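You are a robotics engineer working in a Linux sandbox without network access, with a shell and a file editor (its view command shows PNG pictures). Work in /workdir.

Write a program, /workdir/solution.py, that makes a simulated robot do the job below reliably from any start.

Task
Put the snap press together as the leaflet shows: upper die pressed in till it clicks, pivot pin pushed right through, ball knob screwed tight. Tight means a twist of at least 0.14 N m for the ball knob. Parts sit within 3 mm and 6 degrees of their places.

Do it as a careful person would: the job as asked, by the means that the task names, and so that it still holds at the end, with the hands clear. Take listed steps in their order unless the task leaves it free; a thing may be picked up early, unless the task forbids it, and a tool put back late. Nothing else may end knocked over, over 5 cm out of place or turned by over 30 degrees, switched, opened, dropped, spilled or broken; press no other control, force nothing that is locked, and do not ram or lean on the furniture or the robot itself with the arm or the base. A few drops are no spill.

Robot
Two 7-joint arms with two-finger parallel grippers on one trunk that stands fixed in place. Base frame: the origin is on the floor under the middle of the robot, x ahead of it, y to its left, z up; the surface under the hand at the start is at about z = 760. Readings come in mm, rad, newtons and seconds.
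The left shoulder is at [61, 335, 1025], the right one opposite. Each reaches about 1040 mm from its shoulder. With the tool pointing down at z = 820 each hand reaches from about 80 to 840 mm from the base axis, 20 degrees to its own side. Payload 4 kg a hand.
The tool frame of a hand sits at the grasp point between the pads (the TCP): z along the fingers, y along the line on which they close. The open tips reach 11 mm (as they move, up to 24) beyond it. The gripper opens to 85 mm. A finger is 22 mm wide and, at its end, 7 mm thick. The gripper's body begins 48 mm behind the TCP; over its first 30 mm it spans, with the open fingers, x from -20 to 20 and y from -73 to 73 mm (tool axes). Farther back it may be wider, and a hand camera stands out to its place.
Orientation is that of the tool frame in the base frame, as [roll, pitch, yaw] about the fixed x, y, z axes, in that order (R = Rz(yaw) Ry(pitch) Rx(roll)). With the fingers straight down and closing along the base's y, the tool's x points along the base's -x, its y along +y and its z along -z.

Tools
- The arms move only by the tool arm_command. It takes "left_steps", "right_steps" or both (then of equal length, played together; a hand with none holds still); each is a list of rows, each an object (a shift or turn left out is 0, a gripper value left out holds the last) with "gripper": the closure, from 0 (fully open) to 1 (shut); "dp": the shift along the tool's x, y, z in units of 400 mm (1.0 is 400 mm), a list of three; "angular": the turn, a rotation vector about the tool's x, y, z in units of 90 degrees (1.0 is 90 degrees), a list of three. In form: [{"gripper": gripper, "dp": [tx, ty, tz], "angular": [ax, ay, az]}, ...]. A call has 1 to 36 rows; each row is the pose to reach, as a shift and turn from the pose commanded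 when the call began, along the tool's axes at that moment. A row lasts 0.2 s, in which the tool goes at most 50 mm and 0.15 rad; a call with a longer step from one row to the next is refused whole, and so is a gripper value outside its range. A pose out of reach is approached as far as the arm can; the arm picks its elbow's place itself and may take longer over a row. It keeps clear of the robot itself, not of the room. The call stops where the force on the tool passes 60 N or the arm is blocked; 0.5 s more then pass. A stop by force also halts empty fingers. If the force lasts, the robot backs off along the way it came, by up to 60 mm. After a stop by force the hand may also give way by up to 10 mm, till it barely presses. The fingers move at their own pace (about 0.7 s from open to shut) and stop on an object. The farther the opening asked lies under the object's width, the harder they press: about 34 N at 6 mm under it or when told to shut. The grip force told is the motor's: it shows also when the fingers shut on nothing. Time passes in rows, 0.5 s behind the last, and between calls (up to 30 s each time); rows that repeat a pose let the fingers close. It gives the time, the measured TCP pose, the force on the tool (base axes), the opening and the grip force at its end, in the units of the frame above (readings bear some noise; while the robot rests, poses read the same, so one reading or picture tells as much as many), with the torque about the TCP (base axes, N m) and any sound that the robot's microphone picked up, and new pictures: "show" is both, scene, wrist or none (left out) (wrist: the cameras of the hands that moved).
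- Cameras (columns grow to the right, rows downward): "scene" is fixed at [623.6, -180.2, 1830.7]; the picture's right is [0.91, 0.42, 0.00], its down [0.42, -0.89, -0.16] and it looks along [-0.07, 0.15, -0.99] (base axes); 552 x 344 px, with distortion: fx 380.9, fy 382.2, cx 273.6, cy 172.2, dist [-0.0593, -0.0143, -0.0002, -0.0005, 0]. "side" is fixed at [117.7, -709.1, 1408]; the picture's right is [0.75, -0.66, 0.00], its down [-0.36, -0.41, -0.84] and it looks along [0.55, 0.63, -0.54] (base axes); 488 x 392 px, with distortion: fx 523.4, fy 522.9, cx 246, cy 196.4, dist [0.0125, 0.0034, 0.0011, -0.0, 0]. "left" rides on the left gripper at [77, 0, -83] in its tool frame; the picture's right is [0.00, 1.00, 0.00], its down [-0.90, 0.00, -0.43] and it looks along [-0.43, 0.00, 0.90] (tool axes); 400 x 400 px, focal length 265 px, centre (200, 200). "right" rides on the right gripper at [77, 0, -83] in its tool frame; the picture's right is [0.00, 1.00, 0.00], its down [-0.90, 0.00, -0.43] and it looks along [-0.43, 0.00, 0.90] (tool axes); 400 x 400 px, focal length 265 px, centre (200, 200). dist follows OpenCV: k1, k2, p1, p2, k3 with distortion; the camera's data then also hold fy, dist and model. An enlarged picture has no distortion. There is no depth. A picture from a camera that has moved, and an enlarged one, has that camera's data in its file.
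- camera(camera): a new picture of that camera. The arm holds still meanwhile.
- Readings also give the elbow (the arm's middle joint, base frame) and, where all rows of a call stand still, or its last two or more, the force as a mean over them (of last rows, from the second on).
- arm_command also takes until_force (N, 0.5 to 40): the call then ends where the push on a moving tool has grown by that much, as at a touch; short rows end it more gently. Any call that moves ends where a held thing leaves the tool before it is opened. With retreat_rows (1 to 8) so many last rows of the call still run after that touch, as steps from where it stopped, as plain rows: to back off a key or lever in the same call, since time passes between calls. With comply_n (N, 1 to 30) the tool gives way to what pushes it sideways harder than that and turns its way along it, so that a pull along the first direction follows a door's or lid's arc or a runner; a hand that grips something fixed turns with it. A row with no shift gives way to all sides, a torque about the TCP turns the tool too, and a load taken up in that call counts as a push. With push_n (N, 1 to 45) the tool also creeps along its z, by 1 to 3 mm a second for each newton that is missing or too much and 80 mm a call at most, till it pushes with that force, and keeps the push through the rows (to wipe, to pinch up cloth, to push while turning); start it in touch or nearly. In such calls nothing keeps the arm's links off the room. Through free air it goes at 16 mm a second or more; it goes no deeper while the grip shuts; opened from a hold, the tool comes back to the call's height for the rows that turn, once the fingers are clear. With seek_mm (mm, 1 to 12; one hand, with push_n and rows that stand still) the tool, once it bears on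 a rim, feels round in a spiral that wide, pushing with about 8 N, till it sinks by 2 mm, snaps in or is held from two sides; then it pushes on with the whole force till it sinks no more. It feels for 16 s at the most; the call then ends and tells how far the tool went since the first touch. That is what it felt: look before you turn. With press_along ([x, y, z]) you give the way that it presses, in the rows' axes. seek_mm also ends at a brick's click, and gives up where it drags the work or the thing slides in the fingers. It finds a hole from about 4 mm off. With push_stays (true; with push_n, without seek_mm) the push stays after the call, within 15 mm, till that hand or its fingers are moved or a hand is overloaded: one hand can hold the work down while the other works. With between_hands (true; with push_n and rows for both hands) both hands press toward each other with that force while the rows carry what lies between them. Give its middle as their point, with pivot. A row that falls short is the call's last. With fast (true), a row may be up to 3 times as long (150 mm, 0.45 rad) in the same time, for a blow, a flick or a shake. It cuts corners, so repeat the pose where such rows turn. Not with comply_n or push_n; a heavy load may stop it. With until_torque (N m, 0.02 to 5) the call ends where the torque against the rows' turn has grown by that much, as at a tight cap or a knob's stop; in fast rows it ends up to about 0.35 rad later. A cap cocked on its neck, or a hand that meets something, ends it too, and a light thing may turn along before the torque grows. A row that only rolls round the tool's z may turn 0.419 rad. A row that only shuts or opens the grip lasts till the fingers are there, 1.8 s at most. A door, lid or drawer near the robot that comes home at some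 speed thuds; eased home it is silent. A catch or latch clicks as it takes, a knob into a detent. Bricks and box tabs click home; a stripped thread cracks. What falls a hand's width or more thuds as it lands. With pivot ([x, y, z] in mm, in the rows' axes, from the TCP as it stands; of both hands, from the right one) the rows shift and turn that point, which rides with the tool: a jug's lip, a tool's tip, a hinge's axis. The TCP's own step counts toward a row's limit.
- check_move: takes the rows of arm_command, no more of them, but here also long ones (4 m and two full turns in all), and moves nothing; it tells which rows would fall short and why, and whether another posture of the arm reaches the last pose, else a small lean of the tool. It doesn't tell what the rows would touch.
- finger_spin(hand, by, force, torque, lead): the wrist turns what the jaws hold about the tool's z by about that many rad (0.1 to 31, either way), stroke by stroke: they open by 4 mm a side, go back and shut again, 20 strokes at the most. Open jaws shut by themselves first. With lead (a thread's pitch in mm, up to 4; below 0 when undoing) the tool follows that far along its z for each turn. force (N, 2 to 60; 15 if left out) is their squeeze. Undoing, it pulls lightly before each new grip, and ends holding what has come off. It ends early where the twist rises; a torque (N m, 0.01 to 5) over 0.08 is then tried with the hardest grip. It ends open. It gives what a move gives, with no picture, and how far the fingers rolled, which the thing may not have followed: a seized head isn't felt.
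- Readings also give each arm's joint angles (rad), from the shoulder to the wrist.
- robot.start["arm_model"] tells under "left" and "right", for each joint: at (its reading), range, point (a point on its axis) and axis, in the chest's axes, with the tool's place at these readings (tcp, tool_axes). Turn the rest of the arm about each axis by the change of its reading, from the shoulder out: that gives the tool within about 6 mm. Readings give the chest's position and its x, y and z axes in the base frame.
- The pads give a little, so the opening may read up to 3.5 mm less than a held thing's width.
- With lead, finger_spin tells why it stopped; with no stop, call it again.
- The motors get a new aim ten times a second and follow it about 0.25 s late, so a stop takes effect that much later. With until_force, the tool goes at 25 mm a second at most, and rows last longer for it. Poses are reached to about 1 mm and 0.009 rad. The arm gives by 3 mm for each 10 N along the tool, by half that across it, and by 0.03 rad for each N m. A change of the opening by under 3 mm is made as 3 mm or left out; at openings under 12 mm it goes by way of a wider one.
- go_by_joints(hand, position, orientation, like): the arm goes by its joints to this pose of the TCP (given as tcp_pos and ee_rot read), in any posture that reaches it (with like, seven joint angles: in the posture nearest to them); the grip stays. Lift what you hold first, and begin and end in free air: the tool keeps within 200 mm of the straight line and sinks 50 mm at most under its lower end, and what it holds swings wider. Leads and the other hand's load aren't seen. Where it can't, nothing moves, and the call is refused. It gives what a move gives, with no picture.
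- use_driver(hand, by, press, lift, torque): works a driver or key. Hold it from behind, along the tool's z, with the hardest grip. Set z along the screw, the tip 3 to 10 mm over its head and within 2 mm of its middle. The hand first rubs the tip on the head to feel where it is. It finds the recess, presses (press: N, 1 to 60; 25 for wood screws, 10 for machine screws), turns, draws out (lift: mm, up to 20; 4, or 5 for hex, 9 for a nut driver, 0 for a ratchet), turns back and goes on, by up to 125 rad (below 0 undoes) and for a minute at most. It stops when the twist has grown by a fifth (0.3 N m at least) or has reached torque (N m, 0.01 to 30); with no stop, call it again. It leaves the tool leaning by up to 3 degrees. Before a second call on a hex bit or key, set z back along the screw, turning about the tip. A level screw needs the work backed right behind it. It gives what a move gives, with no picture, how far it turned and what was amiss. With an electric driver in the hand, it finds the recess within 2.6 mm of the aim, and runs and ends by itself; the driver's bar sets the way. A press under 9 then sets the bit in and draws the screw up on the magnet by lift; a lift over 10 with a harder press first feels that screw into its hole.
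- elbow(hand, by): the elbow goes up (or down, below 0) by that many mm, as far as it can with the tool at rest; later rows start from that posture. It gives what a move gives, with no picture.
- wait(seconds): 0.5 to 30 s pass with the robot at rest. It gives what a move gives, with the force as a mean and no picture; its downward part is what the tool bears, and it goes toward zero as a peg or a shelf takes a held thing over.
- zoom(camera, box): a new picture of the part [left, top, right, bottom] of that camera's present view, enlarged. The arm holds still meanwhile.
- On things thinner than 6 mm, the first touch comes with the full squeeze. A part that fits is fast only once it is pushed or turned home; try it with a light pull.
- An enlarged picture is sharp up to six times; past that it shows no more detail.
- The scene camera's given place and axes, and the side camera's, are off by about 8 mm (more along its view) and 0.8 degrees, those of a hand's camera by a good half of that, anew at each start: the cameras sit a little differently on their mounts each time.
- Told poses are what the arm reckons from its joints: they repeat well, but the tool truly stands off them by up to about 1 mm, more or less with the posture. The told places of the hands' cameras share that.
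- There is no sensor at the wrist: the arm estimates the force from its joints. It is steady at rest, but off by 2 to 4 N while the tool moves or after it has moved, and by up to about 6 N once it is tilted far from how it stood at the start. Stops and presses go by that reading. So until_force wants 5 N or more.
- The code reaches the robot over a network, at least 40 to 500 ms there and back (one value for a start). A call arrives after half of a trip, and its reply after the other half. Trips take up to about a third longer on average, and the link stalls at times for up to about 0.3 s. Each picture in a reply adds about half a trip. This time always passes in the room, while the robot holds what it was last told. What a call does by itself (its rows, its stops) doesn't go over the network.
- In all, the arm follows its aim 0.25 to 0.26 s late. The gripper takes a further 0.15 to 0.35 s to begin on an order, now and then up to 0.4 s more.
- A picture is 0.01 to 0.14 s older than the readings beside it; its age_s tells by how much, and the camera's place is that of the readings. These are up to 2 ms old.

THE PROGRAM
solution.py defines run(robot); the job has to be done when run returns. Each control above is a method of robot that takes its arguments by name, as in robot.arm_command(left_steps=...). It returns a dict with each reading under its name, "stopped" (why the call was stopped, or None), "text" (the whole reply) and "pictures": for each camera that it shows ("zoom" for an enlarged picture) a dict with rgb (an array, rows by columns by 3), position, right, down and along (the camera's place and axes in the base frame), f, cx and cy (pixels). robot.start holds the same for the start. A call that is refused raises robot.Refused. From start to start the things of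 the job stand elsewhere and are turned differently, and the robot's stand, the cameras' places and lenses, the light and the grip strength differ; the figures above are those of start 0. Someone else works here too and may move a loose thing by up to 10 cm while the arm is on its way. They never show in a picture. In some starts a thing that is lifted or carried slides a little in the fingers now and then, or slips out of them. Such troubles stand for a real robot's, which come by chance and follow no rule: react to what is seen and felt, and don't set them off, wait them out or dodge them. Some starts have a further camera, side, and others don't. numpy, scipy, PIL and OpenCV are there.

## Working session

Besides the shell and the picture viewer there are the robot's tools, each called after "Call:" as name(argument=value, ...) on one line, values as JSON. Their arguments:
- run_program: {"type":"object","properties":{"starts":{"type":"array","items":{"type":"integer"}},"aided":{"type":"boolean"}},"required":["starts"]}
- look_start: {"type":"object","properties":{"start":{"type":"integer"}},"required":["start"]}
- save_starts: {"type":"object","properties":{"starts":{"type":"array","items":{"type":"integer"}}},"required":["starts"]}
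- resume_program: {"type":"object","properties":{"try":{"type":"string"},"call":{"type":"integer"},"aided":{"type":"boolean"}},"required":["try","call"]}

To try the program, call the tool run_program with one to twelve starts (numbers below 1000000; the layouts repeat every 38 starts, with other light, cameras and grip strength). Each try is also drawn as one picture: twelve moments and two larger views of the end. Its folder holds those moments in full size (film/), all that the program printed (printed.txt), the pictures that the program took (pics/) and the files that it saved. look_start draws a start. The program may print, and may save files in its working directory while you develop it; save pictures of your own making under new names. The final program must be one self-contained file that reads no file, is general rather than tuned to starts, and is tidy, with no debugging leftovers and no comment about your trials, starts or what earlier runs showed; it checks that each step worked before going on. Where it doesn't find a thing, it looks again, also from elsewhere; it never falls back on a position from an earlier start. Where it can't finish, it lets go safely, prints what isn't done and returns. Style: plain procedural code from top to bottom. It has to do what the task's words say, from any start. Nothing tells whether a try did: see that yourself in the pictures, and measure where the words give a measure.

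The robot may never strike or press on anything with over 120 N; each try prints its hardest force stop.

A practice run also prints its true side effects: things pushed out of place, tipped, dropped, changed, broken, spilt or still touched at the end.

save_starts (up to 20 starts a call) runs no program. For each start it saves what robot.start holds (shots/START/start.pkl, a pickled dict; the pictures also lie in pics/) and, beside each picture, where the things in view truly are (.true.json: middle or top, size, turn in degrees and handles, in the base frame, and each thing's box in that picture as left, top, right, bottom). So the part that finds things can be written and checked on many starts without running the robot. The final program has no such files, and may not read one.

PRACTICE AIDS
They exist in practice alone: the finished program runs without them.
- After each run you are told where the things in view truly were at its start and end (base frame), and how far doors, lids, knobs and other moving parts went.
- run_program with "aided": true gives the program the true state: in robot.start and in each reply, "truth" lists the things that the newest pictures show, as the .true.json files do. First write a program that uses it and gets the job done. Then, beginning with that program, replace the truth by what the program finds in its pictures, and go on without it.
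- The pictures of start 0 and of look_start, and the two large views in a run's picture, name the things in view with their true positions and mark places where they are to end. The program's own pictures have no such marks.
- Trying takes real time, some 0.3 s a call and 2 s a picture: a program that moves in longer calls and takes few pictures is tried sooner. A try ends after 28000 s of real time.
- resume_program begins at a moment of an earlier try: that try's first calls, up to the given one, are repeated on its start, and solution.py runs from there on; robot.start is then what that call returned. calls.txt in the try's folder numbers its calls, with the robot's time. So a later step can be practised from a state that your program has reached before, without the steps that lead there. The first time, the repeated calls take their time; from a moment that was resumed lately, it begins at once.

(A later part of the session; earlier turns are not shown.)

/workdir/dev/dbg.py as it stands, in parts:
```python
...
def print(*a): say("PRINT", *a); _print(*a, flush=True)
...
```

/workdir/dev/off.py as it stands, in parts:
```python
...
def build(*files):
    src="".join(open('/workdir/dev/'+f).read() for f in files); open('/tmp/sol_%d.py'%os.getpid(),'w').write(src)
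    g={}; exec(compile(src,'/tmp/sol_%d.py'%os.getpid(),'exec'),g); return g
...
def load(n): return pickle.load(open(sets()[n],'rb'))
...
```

```bash
cd /workdir; cat runs/026_start45/printed.txt | cut -c1-220 | head -150
```

```text
[15 91s] v01_survey lea[911   6 892] fra[ 621 -105  872] kno[721  81 778] low[718 129 775] lev[ 449 -252  785] ram[716 176 812] spr[450 -52 776] pin[ 620 -330  778] upp[619 201 772]
[26 139s] calibrated [594.1  -83.87 760.02] -47.8 [0.83 0.82 0.92] truth [615.0, -107.0, 872.0] y-48.0 t0 left [-3.99 -3.7   0.13 -0.22  0.19 -0.66]
[35 154s] calibrated [593.92 -83.68 760.05] -47.9 [0.86 0.82 0.92 0.84 0.96] truth [615.0, -107.0, 872.0] y-48.0 t0 left [-3.97 -2.94  0.18 -0.16  0.19 -0.62]
[50 180s] calibrated [594.88 -84.78 760.05] -47.9 [0.72 0.83 0.94] truth [615.0, -107.0, 872.0] y-48.0 t0 right [ 2.29 -1.9  -3.65  0.22  0.01 -0.33]
[57 192s] calibrated [594.62 -84.76 760.04] -47.8 [0.72 0.85 0.94 0.9  0.77] truth [615.0, -107.0, 872.0] y-48.0 t0 right [ 2.34 -1.97 -3.46  0.22 -0.02 -0.44]
[62 213s] v02_survey lea[911   0 893] kno[710  83 804] low[711 128 786] lev[ 443 -252  785] ram[713 173 812] spr[445 -52 776] pin[ 614 -331  778] upp[616 199 772]
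[62 213s] ===== lower die
[70 237s]  v03_r_lowerdie [710.6 129.1 785.8] z[0. 0. 1.] sup 1.00 truth [712.0, 128.0, 786.0] y-92.0 t0
[70 240s]  plan right body slope 20 cost 3.0 10
[83 260s]  last_look right lower die [ 1.88 -0.99  0.55]
[93 271s]  grip right lower die 32.4 -> 24.2 [-0.9  0.1  3.2]
[120 324s]  v04_m_lowerdie moved [ 0.22  0.13 -1.87] [ 0.1 -2.8  0.1] sup [1.   0.97 0.98] [0.99 0.96 0.91] frame moved [-1.2  0.2] 
[142 352s]  v05_m_lowerdie moved [ 0.98 -0.43 -0.07] [ 0.  -0.6  0. ] sup [1. 1.] [0.86 0.89] frame moved [0.4 0.1] 
[142 352s]  check lower die 0.75 d[ 0.58 -0.47  0.07] tilt[-0.6  0.2] yaw -0.1 truth [595.0, -85.0, 801.0] y-101.0 t0
[142 352s] ===== spring
[148 362s]  v06_r_spring [446.1 -52.  775.8] z[-0. -0.  1.] sup 0.96 truth [446.0, -52.0, 776.0] y-68.0 t0
[148 363s]  plan right top slope 89 cost 0.1 12
[151 368s]  last_look right spring [-0.12  0.05  0.06]
[162 376s]  grip right spring 39.8 -> 31.2 [-0.5  0.8  0.9]
[187 424s]  v07_m_spring moved [-1.29 -0.52 -1.35] [ 1.6 -0.2 -0.1] sup [0.84 0.73 0.62] [0.74 0.81 0.85] frame moved [ 0.4 -0. ] 
[200 437s]  ease r went -0.3 short 1.78 F [-0.5  -1.43  3.9 ]
[213 453s]  v08_m_spring moved [ 0.81  0.16 -0.83] [-0.2  0.1 -0.1] sup [0.9  0.67] [0.85 0.88] frame moved [0.4 0.2] 
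[213 453s]  check spring 0.76 d[ 0.31 -0.08 -0.67] tilt[0.1 0.1] yaw -0.1 truth [596.0, -85.0, 928.0] y-101.0 t0
[213 453s] ===== ram
[228 471s]  v09_r_ram [712.1 174.2 812.4] z[ 0. -0.  1.] sup 0.93 truth [713.0, 173.0, 812.0] y-92.0 t180
[228 474s]  plan left head slope 75 cost 0.6 84
[233 482s]  last_look left ram [-0.31 -0.46 -0.59]
[241 489s]  grip left ram 42.1 -> 32.4 [-0.8  0.8 -2.4]
[243 492s]  STOPPED arm_command stopped in row 4 (left hand): the held thing left the tool; the commanded pose is now the measured one
ram: the ram slipped out of the fingers
[243 492s] ===== recover
[259 513s]  v10_m_spring moved [0.17 0.4  0.4 ] [ 0.3 -0.3 -0. ] sup [0.97 1.  ] [0.81 0.91] frame moved [ 0.2 -0.4] 
[259 513s]  check spring 0.77 d[ 0.28  0.6  -0.38] tilt[-0.2 -0.2] yaw 0.3 truth [596.0, -85.0, 928.0] y-101.0 t0
[259 513s] ===== ram
[267 527s]  v11_r_ram [735.1 153.5 776.6] z[0.87 0.49 0.1 ] sup 0.41 truth [746.0, 172.0, 792.0] y-90.0 t67
[278 552s]  v12_survey kno[710  83 804] lev[ 443 -252  785] ram[745 170 772] pin[ 614 -331  778] upp[616 199 772]
[289 575s]  v13_r_ram [750.8 188.5 776.5] z[ 0.95 -0.27 -0.18] sup 0.35 truth [746.0, 172.0, 792.0] y-90.0 t67
[296 586s]  v14_r_ram None truth [746.0, 172.0, 792.0] y-90.0 t67
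[298 588s]  v15_r_ram None truth [746.0, 172.0, 792.0] y-90.0 t67
[304 595s]  v16_r_ram None truth [746.0, 172.0, 792.0] y-90.0 t67
[306 598s]  v17_r_ram None truth [746.0, 172.0, 792.0] y-90.0 t67
[308 602s]  v18_r_ram None truth [746.0, 172.0, 792.0] y-90.0 t67
[310 605s]  v19_r_ram None truth [746.0, 172.0, 792.0] y-90.0 t67
[315 612s]  v20_r_ram None truth [746.0, 172.0, 792.0] y-90.0 t67
[317 616s]  v21_r_ram None truth [746.0, 172.0, 792.0] y-90.0 t67
ram: the ram was not found
[317 616s] ===== recover
[330 634s]  v22_m_spring moved [0.11 0.2  0.02] [ 0.2  0.2 -0. ] sup [0.94 0.99] [0.87 0.91] frame moved [0.2 0. ] 
[330 634s]  check spring 0.79 d[ 0.22  0.65 -0.4 ] tilt[ 0.1 -0.5] yaw 0.7 truth [596.0, -85.0, 928.0] y-101.0 t0
[330 634s] ===== ram
[339 655s]  v23_survey kno[710  83 804] lev[ 443 -252  785] ram[745 170 772] pin[ 614 -331  778] upp[616 199 772]
[347 674s]  v24_r_ram [735.  171.8 775.2] z[-0.99 -0.01  0.17] sup 0.32 truth [746.0, 172.0, 792.0] y-90.0 t67
[356 688s]  v25_r_ram None truth [746.0, 172.0, 792.0] y-90.0 t67
[358 691s]  v26_r_ram None truth [746.0, 172.0, 792.0] y-90.0 t67
[364 698s]  v27_r_ram None truth [746.0, 172.0, 792.0] y-90.0 t67
[366 701s]  v28_r_ram None truth [746.0, 172.0, 792.0] y-90.0 t67
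[368 704s]  v29_r_ram None truth [746.0, 172.0, 792.0] y-90.0 t67
[370 707s]  v30_r_ram None truth [746.0, 172.0, 792.0] y-90.0 t67
[376 716s]  v31_r_ram None truth [746.0, 172.0, 792.0] y-90.0 t67
[378 720s]  v32_r_ram None truth [746.0, 172.0, 792.0] y-90.0 t67
ram: the ram was not found
[378 720s] ===== recover
[391 739s]  v33_m_spring moved [0.03 0.21 0.06] [-0.   0.2 -0. ] sup [0.97 1.  ] [0.86 0.9 ] frame moved [0.1 0.2] 
[391 739s]  check spring 0.70 d[ 0.18  0.57 -0.37] tilt[ 0.3 -0.5] yaw 1.1 truth [596.0, -85.0, 928.0] y-101.0 t0
[391 739s] ===== ram
[400 762s]  v34_survey kno[710  83 804] lev[ 443 -252  785] ram[745 170 772] pin[ 614 -331  778] upp[616 199 772]
[411 783s]  v35_r_ram [750.  190.8 774.3] z[ 0.93 -0.37 -0.07] sup 0.41 truth [746.0, 172.0, 792.0] y-90.0 t67
[418 794s]  v36_r_ram None truth [746.0, 172.0, 792.0] y-90.0 t67
[420 797s]  v37_r_ram None truth [746.0, 172.0, 792.0] y-90.0 t67
[426 804s]  v38_r_ram None truth [746.0, 172.0, 792.0] y-90.0 t67
[428 807s]  v39_r_ram None truth [746.0, 172.0, 792.0] y-90.0 t67
[430 811s]  v40_r_ram None truth [746.0, 172.0, 792.0] y-90.0 t67
[432 814s]  v41_r_ram None truth [746.0, 172.0, 792.0] y-90.0 t67
[437 821s]  v42_r_ram None truth [746.0, 172.0, 792.0] y-90.0 t67
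[439 825s]  v43_r_ram None truth [746.0, 172.0, 792.0] y-90.0 t67
ram: the ram was not found
[439 825s] ===== recover
[452 843s]  v44_m_spring moved [-0.05  0.18 -0.06] [-0.  0.  0.] sup [0.93 0.99] [0.85 0.87] frame moved [-0.1  0.1] 
[452 843s]  check spring 0.74 d[ 0.14  0.57 -0.45] tilt[ 0.3 -0.5] yaw 1.5 truth [596.0, -85.0, 928.0] y-101.0 t0
[452 843s] ===== ram
[461 867s]  v45_survey kno[710  83 804] lev[ 443 -252  785] ram[744 170 772] pin[ 614 -331  778] upp[616 199 772]
[469 889s]  v46_r_ram [729.8 171.3 778.7] z[-0.99 -0.02  0.17] sup 0.26 truth [746.0, 172.0, 792.0] y-90.0 t67
[478 903s]  v47_r_ram None truth [746.0, 172.0, 792.0] y-90.0 t67
[480 906s]  v48_r_ram None truth [746.0, 172.0, 792.0] y-90.0 t67
[486 914s]  v49_r_ram None truth [746.0, 172.0, 792.0] y-90.0 t67
[488 917s]  v50_r_ram None truth [746.0, 172.0, 792.0] y-90.0 t67
[490 921s]  v51_r_ram None truth [746.0, 172.0, 792.0] y-90.0 t67
[492 924s]  v52_r_ram None truth [746.0, 172.0, 792.0] y-90.0 t67
[498 932s]  v53_r_ram None truth [746.0, 172.0, 792.0] y-90.0 t67
[500 935s]  v54_r_ram None truth [746.0, 172.0, 792.0] y-90.0 t67
ram: the ram was not found
[500 935s] ===== recover
[513 953s]  v55_m_spring moved [0.18 0.27 0.14] [-0.  0.  0.] sup [0.99 1.  ] [0.86 0.93] frame moved [0.1 0.2] 
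[513 953s]  check spring 0.66 d[ 0.15  0.55 -0.33] tilt[ 0.3 -0.4] yaw 1.8 truth [596.0, -85.0, 928.0] y-101.0 t0
[513 953s] ===== ram
[522 977s]  v56_survey kno[710  83 804] lev[ 443 -252  785] ram[745 170 772] pin[ 614 -331  778] upp[616 199 772]
[532 998s]  v57_r_ram [750.  191.3 774.2] z[ 0.92 -0.38 -0.07] sup 0.35 truth [746.0, 172.0, 792.0] y-90.0 t67
[539 1008s]  v58_r_ram None truth [746.0, 172.0, 792.0] y-90.0 t67
[541 1011s]  v59_r_ram None truth [746.0, 172.0, 792.0] y-90.0 t67
[547 1018s]  v60_r_ram None truth [746.0, 172.0, 792.0] y-90.0 t67
[549 1022s]  v61_r_ram None truth [746.0, 172.0, 792.0] y-90.0 t67
[551 1025s]  v62_r_ram None truth [746.0, 172.0, 792.0] y-90.0 t67
[553 1028s]  v63_r_ram None truth [746.0, 172.0, 792.0] y-90.0 t67
[558 1035s]  v64_r_ram None truth [746.0, 172.0, 792.0] y-90.0 t67
[560 1038s]  v65_r_ram None truth [746.0, 172.0, 792.0] y-90.0 t67
ram: the ram was not found
[560 1038s] ===== recover
[573 1055s]  v66_m_spring moved [ 0.24  0.18 -0.01] [ 0.  -0.1  0. ] sup [1.   0.99] [0.84 0.9 ] frame moved [0.2 0.1] 
[573 1055s]  check spring 0.71 d[ 0.17  0.57 -0.39] tilt[ 0.3 -0.5] yaw 2.2 truth [596.0, -85.0, 928.0] y-101.0 t0
[573 1055s] ===== ram
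[582 1078s]  v67_survey kno[710  83 804] lev[ 443 -252  785] ram[744 170 772] pin[ 614 -331  778] upp[616 199 772]
[593 1100s]  v68_r_ram [751.4 192.6 772. ] z[ 0.9  -0.43 -0.  ] sup 0.35 truth [746.0, 172.0, 792.0] y-90.0 t67
[600 1109s]  v69_r_ram None truth [746.0, 172.0, 792.0] y-90.0 t67
[603 1114s]  v70_r_ram None truth [746.0, 172.0, 792.0] y-90.0 t67
[608 1120s]  v71_r_ram None truth [746.0, 172.0, 792.0] y-90.0 t67
[610 1124s]  v72_r_ram [706.  114.6 812.4] z[-0. -0.  1.] sup 0.40 truth [746.0, 172.0, 792.0] y-90.0 t67
[624 1141s]  v73_r_ram [738.3 164.7 776.3] z[-0.95 -0.04  0.32] sup 0.29 truth [746.0, 172.0, 792.0] y-90.0 t67
[631 1150s]  v74_r_ram None truth [746.0, 172.0, 792.0] y-90.0 t67
[634 1153s]  v75_r_ram None truth [746.0, 172.0, 792.0] y-90.0 t67
[639 1160s]  v76_r_ram None truth [746.0, 172.0, 792.0] y-90.0 t67
[641 1163s]  v77_r_ram None truth [746.0, 172.0, 792.0] y-90.0 t67
ram: the ram was not found
Not done: ram, upper die, lever, pin, knob, tightening the knob.
```

```bash
cd /workdir/dev; cat off.py | head -60; cat ../runs/026_start46/pics/012_zoom.json; cat ../runs/026_start46/pics/011_scene.json
```

```text
import sys,glob,pickle,json,os
def build(*files):
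    src="".join(open('/workdir/dev/'+f).read() for f in files); open('/tmp/sol_%d.py'%os.getpid(),'w').write(src)
    g={}; exec(compile(src,'/tmp/sol_%d.py'%os.getpid(),'exec'),g); return g
def sets():
    return {int(f.split('start')[1].split('/')[0]):f for f in sorted(glob.glob('/workdir/runs/02[345]_start*/views.pkl'))}
def load(n): return pickle.load(open(sets()[n],'rb'))
def mont(ims,cols,out,size=None):
    import cv2,numpy as np
    if size: ims=[cv2.resize(i,size,interpolation=cv2.INTER_AREA) for i in ims]
    ims=list(ims)
    while len(ims)%cols: ims.append(ims[0]*0)
    cv2.imwrite(out,np.vstack([np.hstack(ims[i:i+cols]) for i in range(0,len(ims),cols)])[...,::-1])
def prep(g,n):
    import numpy as np
    V=load(n)
    g['eyes'].update(scene=np.eye(4),left=np.eye(4),right=np.eye(4))
    for k,v in V.items():
        for w in (v if isinstance(v,list) else [v]):
            if isinstance(w,dict) and 'rgb' in w: w.setdefault('nudge',np.eye(4))
    T={g['NAMES'][k]:g['true_pose'](t) for k,t in V['truth'].items() if k in g['NAMES']}
    for k,t in V['truth'].items():
        if 'leaflet' in k: T['leaflet']=g['shift'](*t['centre'][:2],760)@g['turn']('z',t['yaw'])
    return V,T
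def overlay(g,view,poses,names=None,gamma=0.75,k=1):
    import numpy as np,cv2
    im=(255*(view['rgb']/255.)**gamma).astype(np.uint8).copy()
    if k!=1: im=cv2.resize(im,None,fx=k,fy=k,interpolation=cv2.INTER_CUBIC)
    for name in names or poses:
        P,W=g['outline'](name,poses,view)
        if len(P)==0: continue
        s,nr,sz=g['across'](view,P,W); ok=g['edge_gaps'](view,s,nr)[0]<1+0.4/sz
        for p,o in zip((s+0.5)*k-0.5,ok): cv2.circle(im,(int(round(p[0])),int(round(p[1]))),1 if k>1 else 0,(0,255,255) if o else (255,0,255),-1)
    return im
{"position": [507.7, -264.1, 1883.5], "right": [0.9935, -0.1134, 0.0], "down": [-0.1106, -0.9687, -0.2222], "along": [0.0252, 0.2208, -0.975], "f": 1093.4, "cx": 268.4, "cy": 515.3, "age_s": 0.082}{"position": [507.7, -264.1, 1883.5], "right": [0.9935, -0.1134, 0.0], "down": [-0.1106, -0.9687, -0.2222], "along": [0.0252, 0.2208, -0.975], "f": 371.1, "cx": 273.6, "cy": 172.2, "fy": 372.3, "dist": [-0.0593, -0.0143, -0.0002, -0.0005, 0], "model": "radial", "age_s": 0.096}
```

```bash
cd /workdir/dev; cat > t46.py <<'E'
import sys,json,glob,time,resource,numpy as np,cv2
sys.path.insert(0,'/workdir/dev'); import off
g=off.build('p1_shapes.py','p2_arm.py','p3a_take.py','p3b_see.py','p3c_find.py','p4_plan.py')
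def rss(t): print(t,resource.getrusage(resource.RUSAGE_SELF).ru_maxrss//1024,'MB %.1fs'%time.process_time(),flush=True)
rss('import')
fs=sorted(glob.glob('/workdir/runs/026_start46/pics/01*.png'))
def pic(f):
    d=json.load(open(f[:-4]+'.json')); d['rgb']=cv2.imread(f)[...,::-1].copy(); return d
it=iter(fs)
def call(c,**k):
    f=next(it); return {'pictures':{'scene' if c=='camera' else 'zoom':pic(f)}}
g['call']=call; g['whole_robot']=lambda:np.array([[0,0,0,1.]]); g['eyes']['scene']=np.eye(4)
v=g['overview'](); rss('overview')
g['colours'](v); rss('colours')
g['edge_maps'](v); rss('edges')
for n in g['LOOKS']:
    p=g['spot'](n,v); 
    if p is not None: g['things'][n]=p
    rss(n)
g['find_holders'](v); rss('holders')
E
python3 t46.py
```

```text
import 86 MB 0.7s
overview 178 MB 1.2s
colours 251 MB 1.3s
edges 441 MB 1.8s
leaflet 441 MB 2.4s
frame 441 MB 3.5s
knob 441 MB 3.7s
lower die 441 MB 4.1s
lever 441 MB 10.1s
ram 441 MB 11.1s
spring 441 MB 11.4s
pin 441 MB 12.1s
upper die 441 MB 12.4s
holders 441 MB 12.6s
```

```bash
cd /workdir; python3 - <<'E'
import glob,json
for n in range(20):
    T={}
    for f in glob.glob(f'shots/{n}/**/*.true.json',recursive=True):
        d=json.load(open(f))
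        for t in (d if isinstance(d,list) else d.get('things',[])): T[t['name']]=t
    if n==0: print(list(T))
    l=T.get('press lever'); r=[t for k,t in T.items() if 'rest' in k]
    print(n, l and (l['centre'],l['yaw'],l['tilt']), [(t['centre'],t['yaw']) for t in r])
E
grep -n -i "lever" runs/026_start41/printed.txt | cut -c1-200 | head -20; ls dev
```

```text
['snap press frame', 'lower die', 'return spring', 'square ram', 'press lever', 'pivot pin', 'upper die', 'ball knob', 'lever rest', 'die rack', 'pin cradle']
0 ([468.0, -221.0, 785.0], -88.0, 0) [([469.0, -238.0, 768.0], -88.0)]
1 ([618.0, -180.0, 785.0], -51.0, 0) [([659.0, -172.0, 768.0], -40.0)]
2 ([451.0, -32.0, 779.0], -99.0, 6) [([448.0, -176.0, 768.0], -103.0)]
3 ([447.0, -216.0, 785.0], 62.0, 0) [([459.0, -217.0, 768.0], -130.0)]
4 ([447.0, -150.0, 768.0], 62.0, 90) [([473.0, -272.0, 768.0], -108.0)]
5 ([509.0, -146.0, 768.0], -88.0, 90) [([423.0, -222.0, 768.0], -108.0)]
6 ([483.0, 27.0, 777.0], -141.0, 0) [([373.0, -272.0, 768.0], -108.0)]
7 ([443.0, -251.0, 785.0], -84.0, 0) [([445.0, -268.0, 768.0], -84.0)]
8 ([414.0, -289.0, 777.0], 48.0, 0) [([423.0, -172.0, 768.0], -108.0)]
9 ([503.0, -161.0, 785.0], -93.0, 0) [([502.0, -178.0, 768.0], -93.0)]
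10 ([444.0, -267.0, 785.0], 72.0, 0) [([430.0, -209.0, 768.0], -108.0)]
11 None []
12 ([763.0, -239.0, 777.0], 47.0, 0) [([598.0, -212.0, 768.0], -63.0)]
13 ([405.0, -191.0, 768.0], 64.0, 90) [([473.0, -222.0, 768.0], -108.0)]
14 ([294.0, -350.0, 777.0], 80.0, 0) [([373.0, -272.0, 768.0], -108.0)]
15 ([626.0, -198.0, 785.0], 131.0, 0) [([633.0, -239.0, 768.0], -41.0)]
16 ([467.0, -238.0, 785.0], 125.0, 0) [([461.0, -220.0, 768.0], -112.0)]
17 ([509.0, -289.0, 785.0], 90.0, 0) [([506.0, -327.0, 768.0], -93.0)]
18 ([329.0, -284.0, 768.0], -99.0, 90) [([403.0, -305.0, 768.0], -106.0)]
19 ([401.0, -302.0, 785.0], -81.0, 0) [([404.0, -318.0, 768.0], -81.0)]
134:[730 1567s] ===== lever
135:[737 1587s]  v22_r_lever [ 446.9 -216.5  784.4] z[ 0.04 -0.02  1.  ] sup 0.87 truth [447.0, -216.0, 785.0] y62.0 t0
137:[741 1597s]  last_look right lever [-1.11 -2.3   0.16]
138:[746 1602s]  grip right lever 20.2 -> 11.9 [ 0.1 -1.1  0.5]
139:[770 1688s]  v23_m_lever moved [ 2.01  0.39 -1.59] [-0.5  0.8  0. ] sup [0.86 0.83 0.9 ] [0.28 0.54 0.57] frame moved [0.5 0.6] 
143:[803 1759s]  v24_m_lever moved [-3.71  0.56 -0.03] [ 0.4 18.2 -0.7] sup [0.86 0.91 0.86] [0.11 0.52 0.59] frame moved [0.6 0.5] 
147:[842 1843s]  v25_m_lever moved [-0.89 -0.92 -2.49] [ 0.3 18.  -0.2] sup [0.82 0.93 0.77] [0.97 0.55 0.79] frame moved [-1.  -0.7] 
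151:lever: the lever didn't go in
155:[885 1933s] ===== lever
158:lever: the hands can't bring the lever to the press
162:[919 2008s] ===== lever
163:[925 2030s]  v28_r_lever [694.8  70.6 767. ] z[ 0.94  0.32 -0.08] sup 0.82 truth [696.0, 71.0, 768.0] y-71.0 t90
165:[929 2045s]  last_look left lever [-0.08 -0.38 -0.41]
166:[940 2054s]  grip left lever 29.9 -> 22.0 [-0.4  0.9  1.5]
168:[955 2085s]  v29_m_lever moved [-0.8   0.01  0.14] [-0.7  2.6 -0.4] sup [0.9  0.95] [0.   0.78] frame moved [0.2 0. ] 
169:[960 2092s]  grip right lever 20.2 -> 11.9 [-1.8  2.3  0.5]
171:[982 2145s]  v30_m_lever moved [ 2.25 -0.04 -0.07] [-0.1 -0.1  0.5] sup [0.94 0.92] [0.   0.84] frame moved [ 1.  -0.5] 
172:[992 2157s]  grip left lever 29.9 -> 22.0 [-0.3  2.2  0.3]
173:[1026 2231s]  v31_m_lever moved [ 0.04 -0.58  1.03] [-1.4  0.2 -0.3] sup [0.94 0.94 0.89] [0.81 0.88 0.93] frame moved [-1.   1.2] 
175:[1054 2274s]  v32_m_lever moved [ 0.44 -0.88 -0.27] [-0.1 -0.2  0. ] sup [0.98 0.98] [0.76 0.91] frame moved [ 0.4 -1. ] 
D.pkl
an.py
b.sh
base0.py
c1.py
dbg.py
dims.py
e1.py
e2.py
e3.py
e4.py
ed.py
feas.py
kin0.py
m1.py
m2.py
m3.py
meas.py
mk.sh
off.py
old25
old26
p1_shapes.py
p2_arm.py
p3a_take.py
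p3b_see.py
p3c_find.py
p4_plan.py
p5_job.py
rect.py
t1.py
t46.py
x0.py
x0_old.py
x1.py
x2.py
x3.py
x4.py
x5.py
x6.py
x7.py
x8.py
x9.py
xm.py
```

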